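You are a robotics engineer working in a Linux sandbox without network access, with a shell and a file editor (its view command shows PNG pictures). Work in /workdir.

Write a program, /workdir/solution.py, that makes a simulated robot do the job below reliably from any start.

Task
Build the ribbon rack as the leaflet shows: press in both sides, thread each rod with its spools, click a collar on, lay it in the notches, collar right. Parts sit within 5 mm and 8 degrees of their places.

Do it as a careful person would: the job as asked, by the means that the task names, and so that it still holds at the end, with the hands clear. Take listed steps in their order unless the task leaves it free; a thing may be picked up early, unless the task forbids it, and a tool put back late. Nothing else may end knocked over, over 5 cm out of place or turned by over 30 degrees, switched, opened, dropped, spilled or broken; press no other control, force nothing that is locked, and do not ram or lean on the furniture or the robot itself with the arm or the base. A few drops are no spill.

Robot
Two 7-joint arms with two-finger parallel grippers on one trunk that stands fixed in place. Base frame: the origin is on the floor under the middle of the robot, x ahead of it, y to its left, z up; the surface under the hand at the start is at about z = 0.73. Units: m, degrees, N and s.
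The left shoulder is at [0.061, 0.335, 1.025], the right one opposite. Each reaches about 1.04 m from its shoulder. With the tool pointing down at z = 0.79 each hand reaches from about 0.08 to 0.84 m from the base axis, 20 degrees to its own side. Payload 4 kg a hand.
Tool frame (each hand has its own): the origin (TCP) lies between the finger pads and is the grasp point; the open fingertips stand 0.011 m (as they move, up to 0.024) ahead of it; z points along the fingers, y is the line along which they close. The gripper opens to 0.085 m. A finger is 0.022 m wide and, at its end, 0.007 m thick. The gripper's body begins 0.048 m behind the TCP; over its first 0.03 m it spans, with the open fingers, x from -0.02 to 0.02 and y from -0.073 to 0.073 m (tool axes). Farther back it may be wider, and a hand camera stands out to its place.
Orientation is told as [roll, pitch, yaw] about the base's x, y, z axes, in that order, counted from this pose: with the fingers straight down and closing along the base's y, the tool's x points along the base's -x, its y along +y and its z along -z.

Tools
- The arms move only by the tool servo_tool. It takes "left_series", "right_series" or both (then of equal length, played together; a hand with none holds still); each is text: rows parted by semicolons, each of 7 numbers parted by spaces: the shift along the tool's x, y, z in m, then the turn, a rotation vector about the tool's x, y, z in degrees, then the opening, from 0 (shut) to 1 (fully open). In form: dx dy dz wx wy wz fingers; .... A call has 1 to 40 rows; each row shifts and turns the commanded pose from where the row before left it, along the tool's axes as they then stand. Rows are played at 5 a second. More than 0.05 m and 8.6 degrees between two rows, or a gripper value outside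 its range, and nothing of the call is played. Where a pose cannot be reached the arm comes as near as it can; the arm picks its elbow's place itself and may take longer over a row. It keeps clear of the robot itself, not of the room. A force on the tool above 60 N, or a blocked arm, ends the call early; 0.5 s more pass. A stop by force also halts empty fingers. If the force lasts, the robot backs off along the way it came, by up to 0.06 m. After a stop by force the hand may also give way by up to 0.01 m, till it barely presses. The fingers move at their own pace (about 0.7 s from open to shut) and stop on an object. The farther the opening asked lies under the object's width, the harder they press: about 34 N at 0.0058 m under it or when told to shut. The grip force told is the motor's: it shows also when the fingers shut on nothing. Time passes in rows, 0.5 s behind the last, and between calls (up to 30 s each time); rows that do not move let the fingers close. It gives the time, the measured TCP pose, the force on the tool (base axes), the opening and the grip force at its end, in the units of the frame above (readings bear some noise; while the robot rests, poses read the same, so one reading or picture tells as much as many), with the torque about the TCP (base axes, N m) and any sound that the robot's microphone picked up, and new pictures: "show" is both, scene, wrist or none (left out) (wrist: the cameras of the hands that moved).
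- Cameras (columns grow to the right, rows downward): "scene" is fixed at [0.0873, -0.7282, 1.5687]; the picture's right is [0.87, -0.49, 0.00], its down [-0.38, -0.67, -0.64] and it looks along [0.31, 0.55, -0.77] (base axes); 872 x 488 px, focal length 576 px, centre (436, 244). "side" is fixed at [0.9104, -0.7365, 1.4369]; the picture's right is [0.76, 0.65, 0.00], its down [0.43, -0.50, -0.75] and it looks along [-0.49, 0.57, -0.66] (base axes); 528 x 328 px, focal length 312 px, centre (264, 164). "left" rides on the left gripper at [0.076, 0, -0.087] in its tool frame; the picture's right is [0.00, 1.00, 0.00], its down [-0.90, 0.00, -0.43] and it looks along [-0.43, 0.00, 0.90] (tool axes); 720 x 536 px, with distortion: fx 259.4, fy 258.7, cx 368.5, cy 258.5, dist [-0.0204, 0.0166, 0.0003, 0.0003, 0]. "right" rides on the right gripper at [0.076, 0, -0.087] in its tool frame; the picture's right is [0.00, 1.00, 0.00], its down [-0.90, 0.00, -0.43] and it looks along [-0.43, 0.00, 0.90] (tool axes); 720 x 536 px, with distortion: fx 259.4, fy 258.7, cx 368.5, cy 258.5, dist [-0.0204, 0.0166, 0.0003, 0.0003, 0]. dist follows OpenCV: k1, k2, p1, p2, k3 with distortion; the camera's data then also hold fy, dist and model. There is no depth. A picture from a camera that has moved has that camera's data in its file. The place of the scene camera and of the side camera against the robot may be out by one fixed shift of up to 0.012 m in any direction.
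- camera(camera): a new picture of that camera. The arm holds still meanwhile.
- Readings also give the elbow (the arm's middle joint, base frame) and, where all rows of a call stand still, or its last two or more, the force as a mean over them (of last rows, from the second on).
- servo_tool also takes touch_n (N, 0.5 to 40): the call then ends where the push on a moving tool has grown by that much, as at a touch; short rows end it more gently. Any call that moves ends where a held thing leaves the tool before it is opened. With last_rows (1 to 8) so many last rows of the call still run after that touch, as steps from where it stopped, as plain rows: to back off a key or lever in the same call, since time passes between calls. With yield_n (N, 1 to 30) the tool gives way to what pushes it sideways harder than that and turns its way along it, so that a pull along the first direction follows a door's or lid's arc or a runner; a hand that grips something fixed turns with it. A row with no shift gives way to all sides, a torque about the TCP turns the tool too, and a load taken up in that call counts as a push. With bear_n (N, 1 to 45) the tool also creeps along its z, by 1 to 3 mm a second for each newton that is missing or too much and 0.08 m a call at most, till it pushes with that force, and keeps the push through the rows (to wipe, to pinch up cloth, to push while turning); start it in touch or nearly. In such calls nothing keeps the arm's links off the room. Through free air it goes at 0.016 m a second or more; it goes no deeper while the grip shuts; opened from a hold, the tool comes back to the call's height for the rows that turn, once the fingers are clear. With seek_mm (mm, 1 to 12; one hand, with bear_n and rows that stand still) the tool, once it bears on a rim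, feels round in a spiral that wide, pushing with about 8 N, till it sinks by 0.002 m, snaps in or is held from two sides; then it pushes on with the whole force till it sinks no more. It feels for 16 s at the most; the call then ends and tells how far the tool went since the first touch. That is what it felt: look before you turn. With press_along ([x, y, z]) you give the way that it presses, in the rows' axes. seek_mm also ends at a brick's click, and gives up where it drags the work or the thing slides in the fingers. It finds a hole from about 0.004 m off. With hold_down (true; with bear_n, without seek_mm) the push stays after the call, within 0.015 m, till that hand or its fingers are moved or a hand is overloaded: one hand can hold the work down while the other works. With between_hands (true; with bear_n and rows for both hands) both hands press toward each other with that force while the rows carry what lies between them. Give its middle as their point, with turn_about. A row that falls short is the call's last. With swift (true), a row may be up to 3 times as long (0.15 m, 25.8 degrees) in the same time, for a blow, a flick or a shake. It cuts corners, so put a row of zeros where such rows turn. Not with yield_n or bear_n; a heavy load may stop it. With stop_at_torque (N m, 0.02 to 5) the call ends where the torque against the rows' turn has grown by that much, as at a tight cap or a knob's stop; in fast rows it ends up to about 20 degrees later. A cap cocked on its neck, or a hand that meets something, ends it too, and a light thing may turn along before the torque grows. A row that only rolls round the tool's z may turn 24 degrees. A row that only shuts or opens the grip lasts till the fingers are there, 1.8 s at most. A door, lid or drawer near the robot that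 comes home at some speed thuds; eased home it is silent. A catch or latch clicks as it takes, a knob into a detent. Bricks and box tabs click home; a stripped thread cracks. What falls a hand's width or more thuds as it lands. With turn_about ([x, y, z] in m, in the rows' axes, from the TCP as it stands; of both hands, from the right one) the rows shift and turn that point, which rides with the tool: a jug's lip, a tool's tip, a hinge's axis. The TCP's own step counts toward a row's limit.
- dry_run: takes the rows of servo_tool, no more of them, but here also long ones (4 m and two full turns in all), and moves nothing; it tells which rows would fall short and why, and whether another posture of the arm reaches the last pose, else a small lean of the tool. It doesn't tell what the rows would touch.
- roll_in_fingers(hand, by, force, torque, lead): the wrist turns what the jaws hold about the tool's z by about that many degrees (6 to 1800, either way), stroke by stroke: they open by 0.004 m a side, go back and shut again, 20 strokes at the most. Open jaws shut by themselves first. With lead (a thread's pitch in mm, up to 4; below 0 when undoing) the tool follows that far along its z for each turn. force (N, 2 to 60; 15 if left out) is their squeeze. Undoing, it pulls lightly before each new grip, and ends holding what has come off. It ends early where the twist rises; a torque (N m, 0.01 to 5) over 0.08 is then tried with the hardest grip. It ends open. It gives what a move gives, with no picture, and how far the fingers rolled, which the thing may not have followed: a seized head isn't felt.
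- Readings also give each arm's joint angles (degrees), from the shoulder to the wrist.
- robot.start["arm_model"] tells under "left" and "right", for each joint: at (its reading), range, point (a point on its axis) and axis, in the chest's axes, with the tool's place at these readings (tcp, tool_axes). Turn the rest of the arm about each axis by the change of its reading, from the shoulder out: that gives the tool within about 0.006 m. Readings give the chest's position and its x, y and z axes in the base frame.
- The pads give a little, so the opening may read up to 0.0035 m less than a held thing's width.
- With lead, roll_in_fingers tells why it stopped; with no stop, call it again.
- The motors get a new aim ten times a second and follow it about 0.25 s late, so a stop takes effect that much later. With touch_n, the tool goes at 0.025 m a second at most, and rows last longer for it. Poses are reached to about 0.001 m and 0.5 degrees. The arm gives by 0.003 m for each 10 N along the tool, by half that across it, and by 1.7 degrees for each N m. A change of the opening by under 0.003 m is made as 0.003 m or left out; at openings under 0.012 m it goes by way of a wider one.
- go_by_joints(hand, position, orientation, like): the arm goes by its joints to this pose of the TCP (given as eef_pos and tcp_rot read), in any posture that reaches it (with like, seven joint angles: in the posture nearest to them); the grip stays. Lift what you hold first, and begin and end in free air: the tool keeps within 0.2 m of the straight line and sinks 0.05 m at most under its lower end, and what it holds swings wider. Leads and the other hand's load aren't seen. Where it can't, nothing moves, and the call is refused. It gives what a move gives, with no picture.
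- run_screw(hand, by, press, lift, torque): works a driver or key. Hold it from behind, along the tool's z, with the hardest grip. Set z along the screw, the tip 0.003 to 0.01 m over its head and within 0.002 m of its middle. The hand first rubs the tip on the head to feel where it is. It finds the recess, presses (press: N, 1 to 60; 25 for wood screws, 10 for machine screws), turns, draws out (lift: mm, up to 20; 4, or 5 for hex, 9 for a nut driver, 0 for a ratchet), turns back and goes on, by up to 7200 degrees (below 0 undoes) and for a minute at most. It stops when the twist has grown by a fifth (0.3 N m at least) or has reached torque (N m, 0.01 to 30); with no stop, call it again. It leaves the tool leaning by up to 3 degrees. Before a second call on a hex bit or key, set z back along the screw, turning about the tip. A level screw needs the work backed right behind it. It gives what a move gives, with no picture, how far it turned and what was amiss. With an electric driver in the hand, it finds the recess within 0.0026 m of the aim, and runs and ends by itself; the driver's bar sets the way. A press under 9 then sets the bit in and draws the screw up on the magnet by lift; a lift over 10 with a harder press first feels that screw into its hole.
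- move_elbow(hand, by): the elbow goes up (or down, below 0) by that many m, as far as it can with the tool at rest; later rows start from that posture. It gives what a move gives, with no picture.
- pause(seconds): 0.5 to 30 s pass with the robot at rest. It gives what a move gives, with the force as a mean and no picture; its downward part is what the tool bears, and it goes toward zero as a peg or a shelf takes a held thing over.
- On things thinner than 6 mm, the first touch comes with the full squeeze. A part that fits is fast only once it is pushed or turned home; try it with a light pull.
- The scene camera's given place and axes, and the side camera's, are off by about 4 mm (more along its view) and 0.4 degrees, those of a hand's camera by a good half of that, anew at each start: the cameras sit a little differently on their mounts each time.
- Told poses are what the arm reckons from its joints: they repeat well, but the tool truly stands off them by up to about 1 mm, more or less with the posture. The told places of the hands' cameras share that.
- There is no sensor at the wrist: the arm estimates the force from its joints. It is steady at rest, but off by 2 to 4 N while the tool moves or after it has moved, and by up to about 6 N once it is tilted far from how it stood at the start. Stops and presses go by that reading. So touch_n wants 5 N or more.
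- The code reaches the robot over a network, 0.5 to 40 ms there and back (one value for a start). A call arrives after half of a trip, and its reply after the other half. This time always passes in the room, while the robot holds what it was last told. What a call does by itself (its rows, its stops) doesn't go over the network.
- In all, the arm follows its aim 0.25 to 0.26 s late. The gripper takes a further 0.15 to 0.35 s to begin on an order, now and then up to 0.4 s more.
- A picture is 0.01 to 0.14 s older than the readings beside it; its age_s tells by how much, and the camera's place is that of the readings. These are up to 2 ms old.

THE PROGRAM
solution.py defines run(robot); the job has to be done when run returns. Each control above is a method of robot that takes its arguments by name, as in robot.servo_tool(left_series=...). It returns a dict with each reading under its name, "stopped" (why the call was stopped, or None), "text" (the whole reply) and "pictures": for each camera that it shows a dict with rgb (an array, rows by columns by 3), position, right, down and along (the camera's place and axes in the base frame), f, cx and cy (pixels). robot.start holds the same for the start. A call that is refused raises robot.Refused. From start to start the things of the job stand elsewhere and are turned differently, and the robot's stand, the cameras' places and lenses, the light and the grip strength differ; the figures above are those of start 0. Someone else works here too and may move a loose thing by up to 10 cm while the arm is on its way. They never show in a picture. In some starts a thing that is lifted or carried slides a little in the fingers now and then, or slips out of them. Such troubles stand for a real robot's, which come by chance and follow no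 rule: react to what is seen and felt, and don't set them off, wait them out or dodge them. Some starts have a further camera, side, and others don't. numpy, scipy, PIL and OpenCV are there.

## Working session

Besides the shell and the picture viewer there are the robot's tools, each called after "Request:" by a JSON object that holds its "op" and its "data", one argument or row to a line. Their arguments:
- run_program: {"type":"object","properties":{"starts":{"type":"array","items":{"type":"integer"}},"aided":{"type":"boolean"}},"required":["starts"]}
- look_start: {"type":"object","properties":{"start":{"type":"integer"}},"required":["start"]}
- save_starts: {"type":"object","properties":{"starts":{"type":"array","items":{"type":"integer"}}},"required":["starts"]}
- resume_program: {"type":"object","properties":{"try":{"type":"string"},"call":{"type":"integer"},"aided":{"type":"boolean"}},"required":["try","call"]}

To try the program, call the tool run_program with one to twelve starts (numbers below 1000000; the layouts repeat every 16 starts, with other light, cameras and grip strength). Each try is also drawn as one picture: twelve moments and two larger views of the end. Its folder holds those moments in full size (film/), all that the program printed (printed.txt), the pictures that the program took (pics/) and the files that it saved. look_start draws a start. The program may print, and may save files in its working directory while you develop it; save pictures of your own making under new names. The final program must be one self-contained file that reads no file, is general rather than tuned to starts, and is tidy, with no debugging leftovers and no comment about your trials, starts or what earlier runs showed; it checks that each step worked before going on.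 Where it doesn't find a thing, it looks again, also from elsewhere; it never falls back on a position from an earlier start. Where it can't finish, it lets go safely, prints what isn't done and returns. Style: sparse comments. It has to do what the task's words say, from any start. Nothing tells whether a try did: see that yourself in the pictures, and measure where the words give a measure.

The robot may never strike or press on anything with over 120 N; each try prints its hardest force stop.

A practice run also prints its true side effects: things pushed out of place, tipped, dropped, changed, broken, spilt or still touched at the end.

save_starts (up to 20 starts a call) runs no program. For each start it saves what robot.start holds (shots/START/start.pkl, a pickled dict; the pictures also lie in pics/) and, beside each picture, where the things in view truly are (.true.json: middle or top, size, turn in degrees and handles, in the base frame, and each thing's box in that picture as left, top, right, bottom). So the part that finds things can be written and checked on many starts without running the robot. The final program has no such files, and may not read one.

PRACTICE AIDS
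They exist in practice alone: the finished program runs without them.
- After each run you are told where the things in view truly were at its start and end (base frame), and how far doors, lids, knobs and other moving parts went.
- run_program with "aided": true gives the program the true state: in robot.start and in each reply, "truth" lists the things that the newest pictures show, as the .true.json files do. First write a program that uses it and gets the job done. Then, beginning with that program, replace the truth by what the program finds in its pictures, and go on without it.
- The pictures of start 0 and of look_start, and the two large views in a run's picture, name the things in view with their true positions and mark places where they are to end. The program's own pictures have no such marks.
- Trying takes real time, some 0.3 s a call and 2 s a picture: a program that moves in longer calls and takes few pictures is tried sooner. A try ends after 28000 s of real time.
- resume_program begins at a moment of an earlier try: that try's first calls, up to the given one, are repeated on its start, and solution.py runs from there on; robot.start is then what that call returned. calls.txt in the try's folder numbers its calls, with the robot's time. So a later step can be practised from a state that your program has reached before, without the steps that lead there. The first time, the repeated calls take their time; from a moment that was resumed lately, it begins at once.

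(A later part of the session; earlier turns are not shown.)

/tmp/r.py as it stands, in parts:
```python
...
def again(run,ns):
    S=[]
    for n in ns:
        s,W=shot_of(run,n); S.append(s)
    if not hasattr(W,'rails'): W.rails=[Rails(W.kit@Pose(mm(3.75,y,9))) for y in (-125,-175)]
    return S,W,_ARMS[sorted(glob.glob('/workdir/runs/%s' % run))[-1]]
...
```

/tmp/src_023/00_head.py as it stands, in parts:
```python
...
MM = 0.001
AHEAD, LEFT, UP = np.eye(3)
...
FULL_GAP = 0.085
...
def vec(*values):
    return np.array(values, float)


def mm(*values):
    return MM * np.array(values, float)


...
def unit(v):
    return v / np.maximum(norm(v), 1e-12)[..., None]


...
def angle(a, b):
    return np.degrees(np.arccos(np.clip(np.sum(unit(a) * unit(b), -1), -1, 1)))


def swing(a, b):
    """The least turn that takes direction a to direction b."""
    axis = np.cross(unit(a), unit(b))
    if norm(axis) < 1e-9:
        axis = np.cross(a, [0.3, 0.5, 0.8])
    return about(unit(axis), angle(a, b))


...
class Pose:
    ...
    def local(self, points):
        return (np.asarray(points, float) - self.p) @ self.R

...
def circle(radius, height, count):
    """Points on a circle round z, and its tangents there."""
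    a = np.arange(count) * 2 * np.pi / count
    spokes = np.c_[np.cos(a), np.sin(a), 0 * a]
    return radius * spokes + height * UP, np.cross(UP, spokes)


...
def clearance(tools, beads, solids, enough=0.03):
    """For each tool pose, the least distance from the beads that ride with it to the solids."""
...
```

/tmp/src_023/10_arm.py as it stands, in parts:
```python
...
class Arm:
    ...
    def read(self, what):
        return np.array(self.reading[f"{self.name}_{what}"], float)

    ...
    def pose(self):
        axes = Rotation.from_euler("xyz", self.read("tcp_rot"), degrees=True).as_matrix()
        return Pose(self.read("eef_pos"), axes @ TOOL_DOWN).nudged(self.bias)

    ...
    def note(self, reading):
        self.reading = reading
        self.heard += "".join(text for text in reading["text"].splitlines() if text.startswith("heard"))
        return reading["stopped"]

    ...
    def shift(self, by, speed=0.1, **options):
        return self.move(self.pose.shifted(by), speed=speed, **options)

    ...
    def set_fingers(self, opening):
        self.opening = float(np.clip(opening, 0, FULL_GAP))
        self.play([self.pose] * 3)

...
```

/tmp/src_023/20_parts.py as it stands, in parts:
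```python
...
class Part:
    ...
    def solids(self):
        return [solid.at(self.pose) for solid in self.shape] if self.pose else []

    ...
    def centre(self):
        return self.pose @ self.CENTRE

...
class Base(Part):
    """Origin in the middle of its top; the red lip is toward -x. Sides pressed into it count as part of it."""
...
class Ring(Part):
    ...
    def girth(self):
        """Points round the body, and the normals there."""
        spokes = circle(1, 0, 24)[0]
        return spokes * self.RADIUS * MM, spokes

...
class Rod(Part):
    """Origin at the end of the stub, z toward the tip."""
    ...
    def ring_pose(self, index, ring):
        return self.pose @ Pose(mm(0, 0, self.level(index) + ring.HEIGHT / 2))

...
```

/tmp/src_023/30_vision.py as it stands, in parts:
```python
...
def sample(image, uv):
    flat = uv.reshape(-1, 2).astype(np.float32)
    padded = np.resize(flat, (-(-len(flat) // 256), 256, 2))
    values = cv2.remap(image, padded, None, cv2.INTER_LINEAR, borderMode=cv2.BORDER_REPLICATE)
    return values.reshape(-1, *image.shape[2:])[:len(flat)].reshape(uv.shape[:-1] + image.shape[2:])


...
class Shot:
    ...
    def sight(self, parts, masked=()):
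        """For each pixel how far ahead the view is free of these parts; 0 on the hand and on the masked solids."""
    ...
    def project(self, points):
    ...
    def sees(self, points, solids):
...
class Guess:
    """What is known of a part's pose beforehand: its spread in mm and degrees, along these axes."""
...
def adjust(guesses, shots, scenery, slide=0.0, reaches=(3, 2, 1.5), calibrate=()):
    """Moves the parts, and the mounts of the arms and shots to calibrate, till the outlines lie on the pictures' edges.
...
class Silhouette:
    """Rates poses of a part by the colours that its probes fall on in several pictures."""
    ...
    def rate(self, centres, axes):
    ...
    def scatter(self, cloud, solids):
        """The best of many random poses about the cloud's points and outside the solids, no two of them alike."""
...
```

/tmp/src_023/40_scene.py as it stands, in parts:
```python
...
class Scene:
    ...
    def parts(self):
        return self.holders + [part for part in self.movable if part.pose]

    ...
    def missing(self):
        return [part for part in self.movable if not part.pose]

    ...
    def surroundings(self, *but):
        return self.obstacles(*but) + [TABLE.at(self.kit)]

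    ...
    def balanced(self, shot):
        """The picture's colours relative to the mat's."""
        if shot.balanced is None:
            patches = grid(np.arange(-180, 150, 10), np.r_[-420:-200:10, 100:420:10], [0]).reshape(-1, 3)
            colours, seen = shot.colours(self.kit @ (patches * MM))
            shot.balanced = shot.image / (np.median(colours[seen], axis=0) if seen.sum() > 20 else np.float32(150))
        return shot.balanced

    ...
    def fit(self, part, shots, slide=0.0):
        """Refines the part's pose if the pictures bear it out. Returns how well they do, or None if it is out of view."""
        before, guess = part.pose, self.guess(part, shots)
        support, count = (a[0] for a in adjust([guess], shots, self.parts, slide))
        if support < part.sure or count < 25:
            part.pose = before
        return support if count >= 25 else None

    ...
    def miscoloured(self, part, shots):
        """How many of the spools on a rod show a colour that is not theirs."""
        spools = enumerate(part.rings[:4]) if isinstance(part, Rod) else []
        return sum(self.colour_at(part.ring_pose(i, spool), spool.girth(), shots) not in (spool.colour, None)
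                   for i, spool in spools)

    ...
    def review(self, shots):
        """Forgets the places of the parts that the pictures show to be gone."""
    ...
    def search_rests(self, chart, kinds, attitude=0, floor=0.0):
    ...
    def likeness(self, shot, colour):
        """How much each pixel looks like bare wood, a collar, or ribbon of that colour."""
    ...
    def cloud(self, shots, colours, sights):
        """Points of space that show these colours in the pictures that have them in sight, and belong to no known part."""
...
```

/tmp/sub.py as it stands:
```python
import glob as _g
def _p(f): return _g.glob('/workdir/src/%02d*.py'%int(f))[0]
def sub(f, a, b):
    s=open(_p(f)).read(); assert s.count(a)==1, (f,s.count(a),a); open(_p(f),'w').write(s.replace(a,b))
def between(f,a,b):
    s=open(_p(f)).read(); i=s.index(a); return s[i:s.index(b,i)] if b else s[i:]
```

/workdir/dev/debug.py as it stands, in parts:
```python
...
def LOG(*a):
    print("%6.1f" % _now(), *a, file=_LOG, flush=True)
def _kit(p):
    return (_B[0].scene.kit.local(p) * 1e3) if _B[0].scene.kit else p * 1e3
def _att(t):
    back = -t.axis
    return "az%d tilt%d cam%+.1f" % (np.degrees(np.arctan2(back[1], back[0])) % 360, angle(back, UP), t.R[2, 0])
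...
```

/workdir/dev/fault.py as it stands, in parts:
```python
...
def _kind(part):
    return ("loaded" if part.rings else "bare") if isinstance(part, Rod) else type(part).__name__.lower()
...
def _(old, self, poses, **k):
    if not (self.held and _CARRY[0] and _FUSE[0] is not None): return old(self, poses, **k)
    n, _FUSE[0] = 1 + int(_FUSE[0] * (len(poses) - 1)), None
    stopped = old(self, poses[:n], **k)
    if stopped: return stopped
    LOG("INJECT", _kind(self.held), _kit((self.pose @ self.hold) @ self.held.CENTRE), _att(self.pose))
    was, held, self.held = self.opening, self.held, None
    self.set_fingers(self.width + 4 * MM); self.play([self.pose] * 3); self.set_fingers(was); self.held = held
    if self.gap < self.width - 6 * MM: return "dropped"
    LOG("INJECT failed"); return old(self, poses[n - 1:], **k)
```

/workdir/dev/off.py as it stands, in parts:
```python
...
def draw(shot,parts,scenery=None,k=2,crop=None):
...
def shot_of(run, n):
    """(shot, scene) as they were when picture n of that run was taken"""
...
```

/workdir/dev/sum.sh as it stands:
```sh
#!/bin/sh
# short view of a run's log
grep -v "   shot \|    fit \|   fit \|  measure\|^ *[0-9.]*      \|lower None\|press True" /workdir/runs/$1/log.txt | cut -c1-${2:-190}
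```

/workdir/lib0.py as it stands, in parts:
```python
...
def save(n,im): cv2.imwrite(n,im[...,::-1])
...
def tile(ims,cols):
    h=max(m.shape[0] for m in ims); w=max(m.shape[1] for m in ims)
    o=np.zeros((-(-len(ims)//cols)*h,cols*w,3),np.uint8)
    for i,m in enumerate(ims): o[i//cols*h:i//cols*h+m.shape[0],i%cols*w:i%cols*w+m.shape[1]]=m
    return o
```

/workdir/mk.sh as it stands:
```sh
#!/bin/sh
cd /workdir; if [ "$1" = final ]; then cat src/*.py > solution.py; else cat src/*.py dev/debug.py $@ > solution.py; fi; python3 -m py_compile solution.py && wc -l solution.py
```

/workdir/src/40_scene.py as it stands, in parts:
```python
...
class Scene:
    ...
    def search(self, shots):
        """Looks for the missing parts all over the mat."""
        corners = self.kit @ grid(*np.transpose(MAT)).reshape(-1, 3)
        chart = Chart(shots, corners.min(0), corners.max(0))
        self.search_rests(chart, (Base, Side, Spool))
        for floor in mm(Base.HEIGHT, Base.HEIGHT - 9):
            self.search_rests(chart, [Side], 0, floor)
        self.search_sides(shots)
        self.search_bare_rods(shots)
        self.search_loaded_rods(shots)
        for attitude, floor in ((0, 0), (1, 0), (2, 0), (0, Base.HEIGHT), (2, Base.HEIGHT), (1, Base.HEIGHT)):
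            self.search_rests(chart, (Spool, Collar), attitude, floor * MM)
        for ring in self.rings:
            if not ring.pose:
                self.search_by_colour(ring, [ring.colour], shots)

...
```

View /workdir/v/x.png

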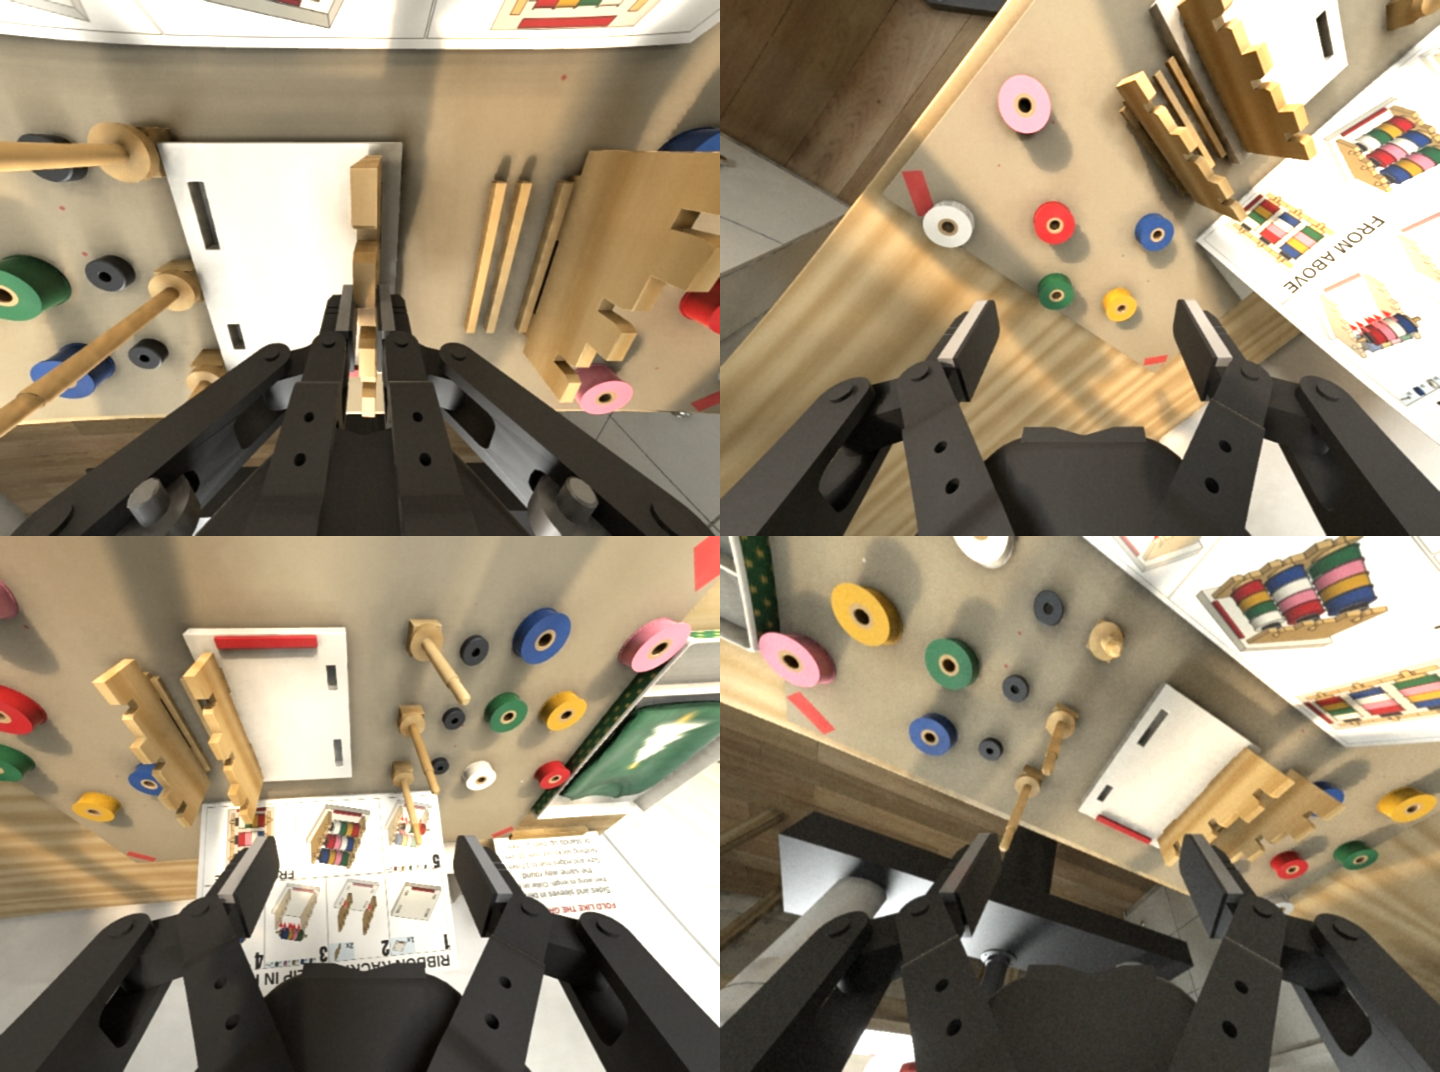

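```bash
cd /workdir && python3 - <<'E'
exec(open('/tmp/sub.py').read())
sub(40,"""        for floor in mm(Base.HEIGHT, Base.HEIGHT - 9):
            self.search_rests(chart, [Side], 0, floor)
""","""        self.search_rests(chart, [Side], 0, Base.HEIGHT * MM)
""")
s=open('dev/fault.py').read()
i=s.index("    stopped = old(self, poses[:n], **k)")
s=s[:i]+'''    n = min(n, 30); part = poses[:n + 2]; part = part + part[-1:] * 5
    key, text = list(self.rows(self.pose, part).items())[0]
    rows = [r.split() for r in text.split(";")]
    for r in rows[n - 1:]: r[-1] = "%.4f" % ((self.width + 5 * MM) / FULL_GAP)
    self.note(self.robot.servo_tool(**{key: ";".join(map(" ".join, rows))}))
    LOG("INJECT", _kind(self.held), _kit((self.pose @ self.hold) @ self.held.CENTRE), _att(self.pose))
    was, held, self.held = self.opening, self.held, None
    self.opening = self.width + 5 * MM; self.shift(0.04 * UP); self.set_fingers(was); self.held = held
    if self.gap < self.width - 6 * MM: return "dropped"
    LOG("INJECT failed"); return "stuck"
'''
open('dev/fault.py','w').write(s)
E
./mk.sh dev/fault.py
```

```text
2222 solution.py
```

Request:
{"op": "run_program", "data": {
  "starts": [4,3,2]
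}}

```text
start 4: the program ran to its end; ended at 1373 s after 754 calls; force stops 0; side effects: none; picture: runs/025_start4/film.png
truly, at the start (base frame, m): spool rod middle [0.469, 0.085, 0.815], turned -90.0 degrees; red ribbon spool middle [0.543, -0.385, 0.75], turned 146.0 degrees; gold ribbon spool middle [0.564, 0.305, 0.75], turned -90.0 degrees; green ribbon spool middle [0.617, -0.46, 0.75], turned 85.0 degrees; white ribbon spool middle [0.687, 0.225, 0.75], turned 83.0 degrees; spool rod middle [0.569, 0.085, 0.815], turned -90.0 degrees; blue ribbon spool middle [0.469, 0.22, 0.75], turned -90.0 degrees; white ribbon spool middle [0.454, -0.467, 0.75], turned 38.0 degrees; pink ribbon spool middle [0.481, 0.371, 0.75], turned 67.0 degrees; red ribbon spool middle [0.695, 0.388, 0.75], turned -35.0 degrees; spool rod middle [0.669, 0.085, 0.815], turned -90.0 degrees; green ribbon spool middle [0.564, 0.22, 0.75], turned -90.0 degrees; pink ribbon spool middle [0.434, -0.313, 0.75], turned 121.0 degrees; gold ribbon spool middle [0.716, -0.416, 0.75], turned 141.0 degrees; blue ribbon spool middle [0.659, -0.3, 0.75], turned -90.0 degrees; stepped rack side middle [0.579, -0.175, 0.787], turned -90.0 degrees
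truly, at the end (base frame, m): spool rod middle [0.64, -0.05, 0.829], turned -180.0 degrees; red ribbon spool middle [0.517, -0.014, 0.796], turned 180.0 degrees; gold ribbon spool middle [0.516, -0.036, 0.796], turned 180.0 degrees; green ribbon spool middle [0.64, -0.014, 0.828], turned -180.0 degrees; white ribbon spool middle [0.578, -0.039, 0.812], turned 0.0 degrees; spool rod middle [0.578, -0.052, 0.813], turned 0.0 degrees; blue ribbon spool middle [0.578, -0.017, 0.812], turned 0.0 degrees; white ribbon spool middle [0.516, -0.081, 0.796], turned 0.0 degrees; pink ribbon spool middle [0.64, -0.036, 0.828], turned -180.0 degrees; red ribbon spool middle [0.578, -0.083, 0.812], turned 1.0 degrees; spool rod middle [0.516, -0.05, 0.797], turned 180.0 degrees; green ribbon spool middle [0.516, -0.058, 0.796], turned 180.0 degrees; pink ribbon spool middle [0.578, -0.061, 0.812], turned -180.0 degrees; gold ribbon spool middle [0.64, -0.058, 0.828], turned -180.0 degrees; blue ribbon spool middle [0.64, -0.081, 0.828], turned -180.0 degrees; stepped rack side middle [0.578, 0.011, 0.795], turned -90.0 degrees
OK ['167:the green spool slipped out of the fingers', '414:the rod slipped out of the fingers', '664:the collar slipped out of the fingers', '725:the collar slipped out of the fingers', '854:the rod slipped out of the fingers', '1069:the white spool slipped out of the fingers', '1096:not found: white spool', '1264:the rod slipped out of the fingers']

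start 3: the program ran to its end; ended at 1119 s after 597 calls; force stops 0; side effects: none; picture: runs/025_start3/film.png
truly, at the start (base frame, m): spool rod middle [0.335, 0.065, 0.811], turned -162.0 degrees; red ribbon spool middle [0.454, -0.372, 0.75], turned -110.0 degrees; gold ribbon spool middle [0.464, 0.305, 0.75], turned -90.0 degrees; green ribbon spool middle [0.451, -0.452, 0.75], turned 161.0 degrees; white ribbon spool middle [0.634, 0.212, 0.75], turned 2.0 degrees; spool rod middle [0.469, 0.085, 0.815], turned -84.0 degrees; blue ribbon spool middle [0.389, 0.256, 0.75], turned 75.0 degrees; white ribbon spool middle [0.336, -0.397, 0.75], turned -31.0 degrees; pink ribbon spool middle [0.369, 0.381, 0.75], turned 180.0 degrees; red ribbon spool middle [0.633, 0.287, 0.75], turned -46.0 degrees; spool rod middle [0.47, 0.114, 0.751], turned 67.0 degrees; green ribbon spool middle [0.461, 0.228, 0.75], turned -171.0 degrees; pink ribbon spool middle [0.369, -0.3, 0.75], turned -90.0 degrees; gold ribbon spool middle [0.588, -0.451, 0.75], turned 32.0 degrees; blue ribbon spool middle [0.64, -0.365, 0.75], turned 111.0 degrees; stepped rack side middle [0.479, -0.175, 0.787], turned -90.0 degrees
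truly, at the end (base frame, m): spool rod middle [0.515, -0.05, 0.804], turned -20.0 degrees; red ribbon spool middle [0.454, -0.372, 0.75], turned -110.0 degrees; gold ribbon spool middle [0.513, -0.058, 0.797], turned -135.0 degrees; green ribbon spool middle [0.451, -0.452, 0.75], turned 161.0 degrees; white ribbon spool middle [0.634, 0.212, 0.75], turned 1.0 degrees; spool rod middle [0.469, 0.085, 0.815], turned -84.0 degrees; blue ribbon spool middle [0.389, 0.256, 0.75], turned 75.0 degrees; white ribbon spool middle [0.336, -0.397, 0.75], turned -31.0 degrees; pink ribbon spool middle [0.517, -0.041, 0.811], turned -41.0 degrees; red ribbon spool middle [0.633, 0.287, 0.75], turned -46.0 degrees; spool rod middle [0.568, 0.085, 0.815], turned -88.0 degrees; green ribbon spool middle [0.52, -0.024, 0.824], turned -12.0 degrees; pink ribbon spool middle [0.369, -0.3, 0.75], turned -90.0 degrees; gold ribbon spool middle [0.588, -0.451, 0.75], turned 32.0 degrees; blue ribbon spool middle [0.51, -0.074, 0.784], turned 1.0 degrees; stepped rack side middle [0.48, 0.01, 0.795], turned -90.0 degrees
Given up, since not found: rod. Still to do: lay the back rod in its notches, thread the middle rod, click its collar on, lay the middle rod in its notches, thread the front rod, click its collar on, lay the front rod in its notches.
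FAIL ['147:the rod slipped out of the fingers', '302:the side slipped out of the fingers', '639:the rod slipped out of the fingers', '686:not found: rod', '748:not found: rod', '797:not found: rod', '863:not found: rod', '895:the left arm fell short', '936:not found: rod', '1000:not found: rod', '1052:not found: rod', '1102:not found: rod']

start 2: the program ran to its end; ended at 611 s after 312 calls; force stops 0; side effects: none; picture: runs/025_start2/film.png
truly, at the start (base frame, m): spool rod middle [0.421, 0.278, 0.764], turned 44.0 degrees; red ribbon spool middle [0.514, -0.2, 0.75], turned -90.0 degrees; gold ribbon spool middle [0.514, 0.405, 0.75], turned -90.0 degrees; green ribbon spool middle [0.506, -0.357, 0.75], turned 81.0 degrees; white ribbon spool middle [0.613, 0.365, 0.75], turned 167.0 degrees; spool rod middle [0.611, 0.219, 0.751], turned -62.0 degrees; blue ribbon spool middle [0.426, 0.314, 0.75], turned -128.0 degrees; white ribbon spool middle [0.371, -0.327, 0.75], turned 49.0 degrees; pink ribbon spool middle [0.418, 0.481, 0.75], turned 124.0 degrees; red ribbon spool middle [0.689, 0.415, 0.75], turned -26.0 degrees; spool rod middle [0.619, 0.185, 0.815], turned -91.0 degrees; green ribbon spool middle [0.514, 0.32, 0.75], turned -90.0 degrees; pink ribbon spool middle [0.366, -0.191, 0.75], turned 117.0 degrees; gold ribbon spool middle [0.62, -0.331, 0.75], turned -55.0 degrees; blue ribbon spool middle [0.586, -0.23, 0.75], turned -111.0 degrees; stepped rack side middle [0.529, -0.075, 0.787], turned -90.0 degrees
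truly, at the end (base frame, m): spool rod middle [0.419, 0.185, 0.815], turned 62.0 degrees; red ribbon spool middle [0.514, -0.2, 0.75], turned -90.0 degrees; gold ribbon spool middle [0.514, 0.405, 0.75], turned -90.0 degrees; green ribbon spool middle [0.506, -0.357, 0.75], turned 81.0 degrees; white ribbon spool middle [0.613, 0.365, 0.75], turned 167.0 degrees; spool rod middle [0.523, -0.158, 0.751], turned -80.0 degrees; blue ribbon spool middle [0.426, 0.314, 0.75], turned -128.0 degrees; white ribbon spool middle [0.371, -0.327, 0.75], turned 49.0 degrees; pink ribbon spool middle [0.418, 0.481, 0.75], turned 124.0 degrees; red ribbon spool middle [0.689, 0.415, 0.75], turned -26.0 degrees; spool rod middle [0.619, 0.185, 0.815], turned -91.0 degrees; green ribbon spool middle [0.514, 0.32, 0.75], turned -90.0 degrees; pink ribbon spool middle [0.366, -0.191, 0.75], turned 117.0 degrees; gold ribbon spool middle [0.62, -0.331, 0.75], turned -55.0 degrees; blue ribbon spool middle [0.586, -0.23, 0.75], turned -111.0 degrees; stepped rack side middle [0.529, -0.075, 0.787], turned -90.0 degrees
Given up, since not found: rod. Still to do: press in the left side, press in the right side, thread the back rod, click its collar on, lay the back rod in its notches, thread the middle rod, click its collar on, lay the middle rod in its notches, thread the front rod, click its collar on, lay the front rod in its notches.
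FAIL ['151:the rod slipped out of the fingers', '188:not found: rod', '240:not found: rod', '282:not found: rod', '327:not found: rod', '379:not found: rod', '422:not found: rod', '472:not found: rod', '532:not found: rod', '590:not found: rod']
```

```bash
cd /workdir && export OMP_NUM_THREADS=1 OPENBLAS_NUM_THREADS=1 && sh dev/sum.sh 025_start2 150 | head -30; grep -n "INJECT\|LOOK_AGAIN" -A1 runs/025_start3/log.txt | cut -c1-120 | head -40; cat /tmp/r.py
```

```text
   0.0 SURVEY
  49.2   search missing | rods (array([-106.6,  156.5,   14.2]), array([-101.8,  299.4,   38.1])) (array([ 20.5, 137.9,  20. ]), array([151. , 199.2, 
  49.2 STAND 2
  49.2   TAKE rod [-104.5  228.4   25.7] 1.52 left az88 tilt10 cam+0.2 in part [ -0.  -14.1  69.1] open 27
 115.9 STAND 1
 115.9   TAKE rod [ 85.8 169.2  12.1] 1.95 left az221 tilt19 cam-0.3 in part [-6.8 -8.5 16.9] open 50
 147.9 INJECT bare [ -19.  -255.7   94.6] az166 tilt18 cam-0.3
 151.2 TROUBLE stand the rod slipped out of the fingers
 151.2 LOOK_AGAIN
 188.6   review 0/0 0/0 0/0 0/0 0/0 0/0 0/0 0/0 95/1079 76/783 72/718 74/735 71/781 88/481 88/480 89/448 89/614 83/488 84/524 86/369 92/590 84/624 82/
 188.6   search rod None
 188.6 TROUBLE look_again not found: rod
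 188.6 LOOK_AGAIN
 240.9   review 0/0 0/0 0/0 0/0 0/0 0/0 0/0 0/0 94/1058 74/718 69/678 74/703 70/731 92/451 88/464 93/416 88/606 83/404 78/553 90/248 91/594 83/612 85/
 240.9   search rod None
 240.9 TROUBLE look_again not found: rod
 240.9 LOOK_AGAIN
 282.8   review 0/0 0/0 0/0 0/0 0/0 0/0 0/0 0/0 95/1079 73/611 68/580 73/701 72/759 91/423 89/393 92/425 89/616 78/401 81/555 90/227 90/599 86/609 82/
 282.8   search rod None
 282.8 TROUBLE look_again not found: rod
 282.8 LOOK_AGAIN
 327.8   review 0/0 0/0 0/0 0/0 0/0 0/0 0/0 0/0 95/1098 74/742 69/670 77/771 70/750 91/487 89/472 91/471 89/698 80/200 83/606 89/274 92/623 87/670 85/
 327.8   search rod None
 327.8 TROUBLE look_again not found: rod
 327.8 LOOK_AGAIN
 379.9   review 0/0 0/0 0/0 0/0 0/0 0/0 0/0 0/0 94/1187 74/708 70/614 73/732 72/712 89/429 87/446 89/432 89/618 84/397 83/506 87/258 91/588 85/507 80/
 379.9   search rod None
 379.9 TROUBLE look_again not found: rod
 379.9 LOOK_AGAIN
 422.4   review 0/0 0/0 0/0 0/0 0/0 0/0 0/0 0/0 95/1024 71/711 69/778 77/689 72/746 91/488 89/474 90/390 88/633 79/448 80/506 87/240 90/605 86/612 84/
42: 147.0 LOOK_AGAIN
43- 150.8   shot 15 right bias [ 0.1  0.4 -0.7] j [ 16.  40.   2.  69. -10.  90. 104.]
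--
100: 299.7 INJECT side [   5.2 -107.5   97.5] az348 tilt0 cam-0.0
101- 302.7 TROUBLE press_side the side slipped out of the fingers
102: 302.7 LOOK_AGAIN
103- 305.9   shot 31 right bias [ 0.1  0.3 -0.4] j [-19.  30. -13.  80.  -2.  80. -81.]
--
237: 636.4 INJECT loaded [ 63.1   2.  155.1] az273 tilt30 cam+0.5
238- 639.8 TROUBLE lay the rod slipped out of the fingers
239: 639.8 LOOK_AGAIN
240- 642.8   shot 62 right bias [ 0.3  0.4 -0.7] j [  8.  36.  30.  71.  16.  92. -94.]
--
251: 686.6 LOOK_AGAIN
252- 703.0   shot 70 left bias [ 0.9 -0.8 -0.3] j [ 48.  12. -64. 120.   1.  36. 152.]
--
263: 748.1 LOOK_AGAIN
264- 763.4   shot 78 right bias [-0.1  0.4 -0.7] j [24. 40. 35. 70. 13. 92. 34.]
--
275: 797.7 LOOK_AGAIN
276- 816.8   shot 86 left bias [ 0.8 -1.1 -0.2] j [-48.  22. -44. 128.  61.  71. 134.]
--
287: 863.0 LOOK_AGAIN
288- 878.4   shot 94 right bias [ 0.1  0.2 -0.7] j [ 13.  35.  17.  67.   3.  94. -47.]
--
300: 895.5 LOOK_AGAIN
301- 902.2   shot 98 left bias [ 1.3 -0.9 -0.1] j [-12.  20. -48. 105.  41.  65. 131.]
--
312: 936.3 LOOK_AGAIN
313- 951.0   shot 106 right bias [-0.1  0.9 -0.7] j [21. 40. 31. 69. 11. 92. 66.]
--
324:1000.0 LOOK_AGAIN
325-1018.7   shot 114 left bias [ 1.1 -1.  -0. ] j [ 18.  18. -44. 102.   6.  60. 139.]
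--
336:1052.8 LOOK_AGAIN
337-1067.3   shot 122 right bias [ 0.6  0.4 -0.5] j [ -14.   46.  -39.   65.  -28.   96. -112.]
exec(open('/tmp/g.py').read().split("if __name__")[0])
def again(run,ns):
    S=[]
    for n in ns:
        s,W=shot_of(run,n); S.append(s)
    if not hasattr(W,'rails'): W.rails=[Rails(W.kit@Pose(mm(3.75,y,9))) for y in (-125,-175)]
    return S,W,_ARMS[sorted(glob.glob('/workdir/runs/%s' % run))[-1]]
if __name__=='__main__':
    run,n0=sys.argv[1],int(sys.argv[2])
    S,W,A=again(run,range(n0,n0+8)); miss=W.missing; print(*miss)
    t0=time.time(); W.review(S); miss=W.missing; W.search(S); print('%.1fs'%(time.time()-t0))
    for p in miss: print(p, p.pose and (W.kit.local(p.centre)*1e3, p.pose.axis, p.pose.R[:,0], W.fit(p,S)))
    save('/workdir/v/x.png',tile([draw(s,[p for p in miss if p.pose],W.parts,k=1) for s in S[1::2]],2))
```

```bash
cd /workdir && export OMP_NUM_THREADS=1 OPENBLAS_NUM_THREADS=1 && grep -A3 "LOOK_AGAIN" runs/025_start2/log.txt | head -5 | cut -c1-80; python3 - <<'E'
exec(open('/workdir/dev/bench.py').read())
ims=[]
for n in range(14,22):
    s,W=shot_of('025_start2',n); ims.append(draw(s,[],k=1,crop=(np.array([0.523,-0.158,0.751]),170)))
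for n in range(62,70):
    s,W=shot_of('025_start3',n); ims.append(draw(s,[],k=1,crop=(np.array([0.515,-0.05,0.80]),170)))
save('/workdir/v/x.png',tile(ims,4))
E
```

```text
 151.2 LOOK_AGAIN
 154.8   shot 14 left bias [-1.1  0.5  0.2] j [ 18.   8. -32. 115.   9.  39. 162
 164.7   shot 15 left bias [-1.2  0.3 -0.3] j [ -13.   32.   35.   82.  -21.   7
 166.8   shot 16 left bias [-1.2  0.1 -0.3] j [   2.   42.   25.   65.  -40.   9
--
```

View /workdir/v/x.png

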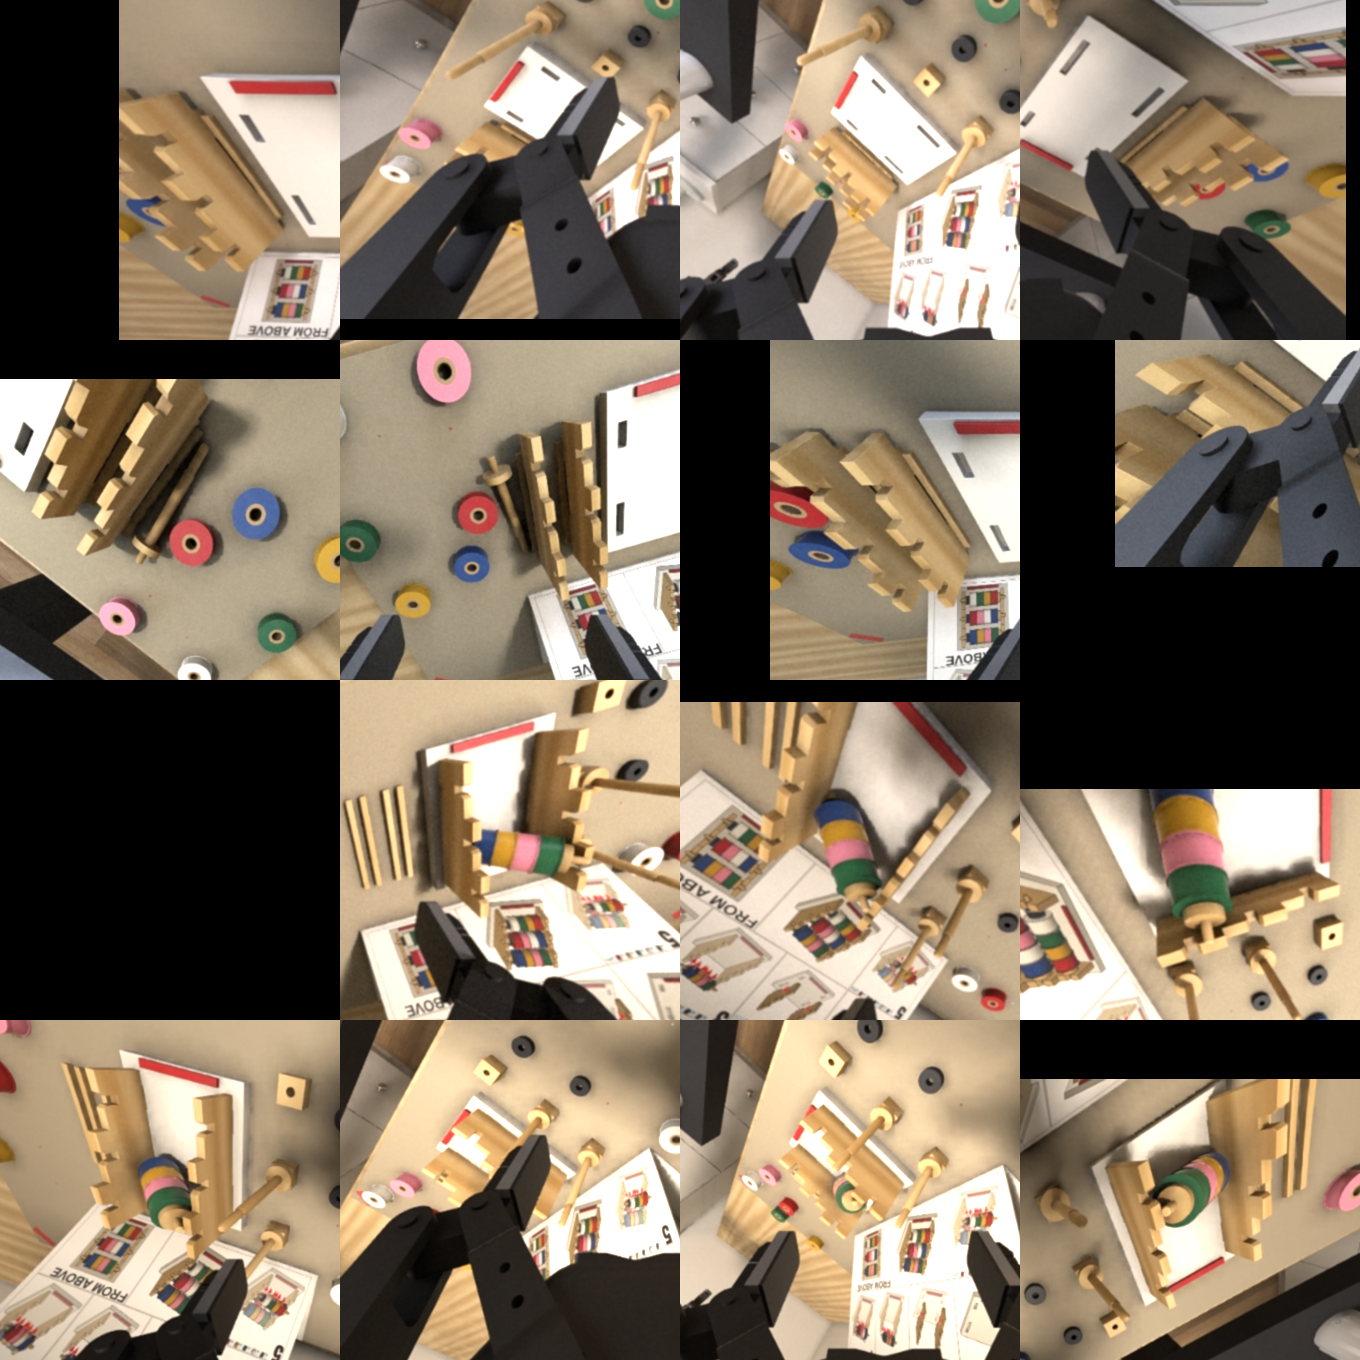

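```bash
cd /workdir && export OMP_NUM_THREADS=1 OPENBLAS_NUM_THREADS=1 && cat > /tmp/t1.py <<'E'
exec(open('/tmp/r.py').read().split("if __name__=='__main__':\n    run")[0])
run,n0=sys.argv[1],int(sys.argv[2])
S,W,A=again(run,range(n0,n0+8)); W.review(S); rod=W.missing[0]; print(rod,[str(r) for r in rod.rings])
sil=Silhouette(rod,S,W.likeness,[s.sight(W.parts) for s in S])
cl=W.cloud(S,{r.colour for r in rod.rings}-{'white','black'},sil.sights); print(len(cl), (W.kit.local(cl)*1e3).mean(0),(W.kit.local(cl)*1e3).std(0))
ps=sil.scatter(cl,W.surroundings())
for sc,p in sorted(map(sil.climb,ps),key=lambda f:-f[0])[:6]:
    rod.pose=p; ov=clearance([p],rod.beads,W.solids(rod,*W.holders))[0]
    print('%.2f'%sc,W.kit.local(rod.centre)*1e3,p.axis,'ov %.1f'%(ov*1e3),end=' | ')
    adjust([Guess(rod,4,4)],S,W.parts,0,(5,3))
    sup=W.fit(rod,S); print(sup,W.kit.local(rod.centre)*1e3,rod.pose.axis,'ov %.1f'%(1e3*clearance([rod.pose],rod.beads,W.solids(rod,*W.holders))[0]),W.miscoloured(rod,S))
    rod.pose=None
E
python3 /tmp/t1.py 025_start3 62; python3 /tmp/t1.py 025_start3 70
```

```text
rod ['green spool', 'pink spool', 'gold spool', 'blue spool', 'collar']
3762 [ 12.78 -36.13  53.16] [ 94.19 225.16  29.35]
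0.53 [42.22 -2.34 62.95] [-0.12 -0.84 -0.53] ov -6.3 | 0.6864127296668017 [41.23 -1.07 63.59] [-0.16 -0.77 -0.62] ov 0.3 0
0.53 [42.38 -2.33 63.15] [-0.12 -0.84 -0.53] ov -6.2 | 0.6792525399150436 [41.22 -1.14 63.68] [-0.16 -0.77 -0.62] ov 0.2 0
0.52 [42.88 -2.23 62.47] [-0.13 -0.83 -0.54] ov -5.4 | 0.6862703233403369 [41.2  -1.13 63.66] [-0.16 -0.77 -0.62] ov 0.2 0
0.51 [40.31 -2.08 60.85] [-0.25 -0.79 -0.56] ov -2.2 | 0.6774469537587954 [41.2  -1.11 63.63] [-0.16 -0.77 -0.62] ov 0.2 0
0.51 [40.68 -1.11 60.13] [-0.25 -0.76 -0.6 ] ov -1.7 | 0.6865530510520751 [41.21 -1.13 63.65] [-0.16 -0.77 -0.62] ov 0.2 0
0.47 [38.46  2.08 60.95] [-0.3  -0.7  -0.65] ov -4.0 | 0.6789596597201119 [41.21 -1.14 63.67] [-0.16 -0.77 -0.62] ov 0.2 0
rod ['green spool', 'pink spool', 'gold spool', 'blue spool', 'collar']
4789 [-29.31  97.36  66.9 ] [113.64 266.57  35.62]
0.51 [40.85 -3.83 63.8 ] [-0.21 -0.86 -0.47] ov -5.7 | 0.7005488417332025 [41.06 -0.97 63.39] [-0.16 -0.77 -0.62] ov 0.3 0
0.50 [41.67 -2.88 59.75] [-0.22 -0.76 -0.61] ov -2.3 | 0.697671985691737 [41.05 -0.99 63.42] [-0.16 -0.77 -0.62] ov 0.3 0
0.50 [40.35 -4.15 64.14] [-0.21 -0.87 -0.45] ov -6.5 | 0.6945291078089877 [41.06 -0.98 63.38] [-0.16 -0.77 -0.62] ov 0.3 0
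0.49 [42.44 -1.16 62.08] [-0.12 -0.83 -0.55] ov -4.1 | 0.6978994573455126 [41.   -1.03 63.43] [-0.16 -0.77 -0.62] ov 0.3 0
0.49 [40.53 -0.04 59.63] [-0.26 -0.71 -0.66] ov -5.9 | 0.6970095303858995 [41.04 -0.98 63.41] [-0.16 -0.77 -0.62] ov 0.3 0
0.48 [38.85 -2.97 63.21] [-0.28 -0.82 -0.49] ov -5.6 | 0.7009812041122211 [41.02 -1.03 63.41] [-0.16 -0.77 -0.62] ov 0.3 0
```

```bash
cd /workdir && export OMP_NUM_THREADS=1 OPENBLAS_NUM_THREADS=1 && cat > /tmp/t2.py <<'E'
exec(open('/tmp/r.py').read().split("if __name__=='__main__':\n    run")[0])
S,W,A=again('025_start3',range(62,70)); W.review(S); rod=W.missing[0]
rod.pose=Pose(W.kit@mm(41.2,-1.1,63.6),swing(UP,vec(-.16,-.77,-.62)))@Pose(-Rod.CENTRE)
for s in S:
    out=[]
    for i,r in enumerate(rod.rings[:4]):
        P,N=r.girth(); pose=rod.ring_pose(i,r); P=pose@P; N=N@pose.R.T
        seen=s.sees(P,W.solids())&(angle(s.pose.p-P,N)<68)
        if seen.sum():
            c=np.median(sample(W.balanced(s),s.project(P))[seen],0); out.append('%s %s %.2f L%.2f'%(r.colour,(c/c.max()).round(2),c.max(),sample(W.likeness(s,r.colour),s.project(P))[seen].mean()))
    print(*out,sep=' | ')
sil=Silhouette(rod,S,W.likeness,[s.sight(W.parts[:-1] if 0 else [p for p in W.parts if p is not rod]) for s in S])
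print(sil.rate(rod.centre[None],rod.pose.R[None]))
ims=[]
for s,m in list(zip(S,sil.maps))[1:5]:
    ims+= [np.uint8(np.clip(m[...,:3]+m[...,3:4]*0.5,0,1)*255*(0.5+0.5*(m[...,4:5]>0.3)))+np.uint8(40*(m[...,4:5]<0.3))]
save('/workdir/v/x.png',tile(ims,2))
E
python3 /tmp/t2.py
```

```text
green [0.49 1.   0.85] 0.64 L0.93 | pink [1.   0.68 0.91] 1.29 L1.00 | gold [1.   0.83 0.38] 1.09 L0.94 | blue [0.43 0.59 1.  ] 0.86 L0.62
green [0.45 1.   0.8 ] 0.54 L0.91 | pink [1.   0.68 0.89] 1.12 L1.00 | gold [1.   0.81 0.34] 0.93 L1.00 | blue [0.37 0.55 1.  ] 0.66 L0.82
green [0.54 1.   0.78] 0.42 L0.88 | pink [1.   0.68 0.84] 0.81 L1.00 | gold [1.   0.79 0.33] 0.70 L0.94
green [0.59 1.   0.84] 0.59 L0.75 | pink [1.   0.68 0.91] 1.23 L1.00 | gold [1.   0.84 0.39] 1.06 L0.98 | blue [0.4  0.55 1.  ] 0.80 L0.83



[0.5]
```

```bash
cd /workdir && export OMP_NUM_THREADS=1 OPENBLAS_NUM_THREADS=1 && cat >> /tmp/t2.py <<'E'
import copy
ims=[]
for k,(s,m) in enumerate(zip(S,sil.maps)):
    one=copy.copy(sil); one.shots=[s]; one.maps=[m]
    along=rod.pose.axis; toward=unit(s.pose.p-rod.centre); side=unit(np.cross(along,toward)); R=np.stack([np.cross(side,along),side,along],-1)
    P=rod.centre+sil.points@R.T; v,seen=s.read(m,P); l=v[np.arange(len(P)),sil.layers]
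    print(k,seen.sum(),(l*seen).sum().round(1),angle(toward,along).round())
    im=np.clip(s.image,0,255).astype(np.uint8); im=np.uint8(im*(0.4+0.6*(m[...,4:5]>0.6)))
    im=cv2.resize(im,None,fx=2,fy=2)
    for u,ok,li in zip(s.project(P),seen,l): cv2.circle(im,tuple(np.int32(u*2)),2,(0,255,255) if ok and li>.5 else (255,0,0) if ok else (0,0,0),-1)
    u=np.int32(s.project(rod.centre)*2); im=cv2.copyMakeBorder(im,2000,2000,2000,2000,0); u=np.clip(u,-1000,2500)+2000
    ims.append(im[u[1]-160:u[1]+160,u[0]-160:u[0]+160])
save('/workdir/v/x.png',tile(ims,4))
E
python3 /tmp/t2.py | tail -8
```

```text
0 0 0.0 87.0
1 23 15.4 85.0
2 24 15.2 119.0
3 20 12.6 120.0
4 24 13.1 141.0
5 0 0.0 162.0
6 16 3.3 164.0
7 24 10.3 158.0
```

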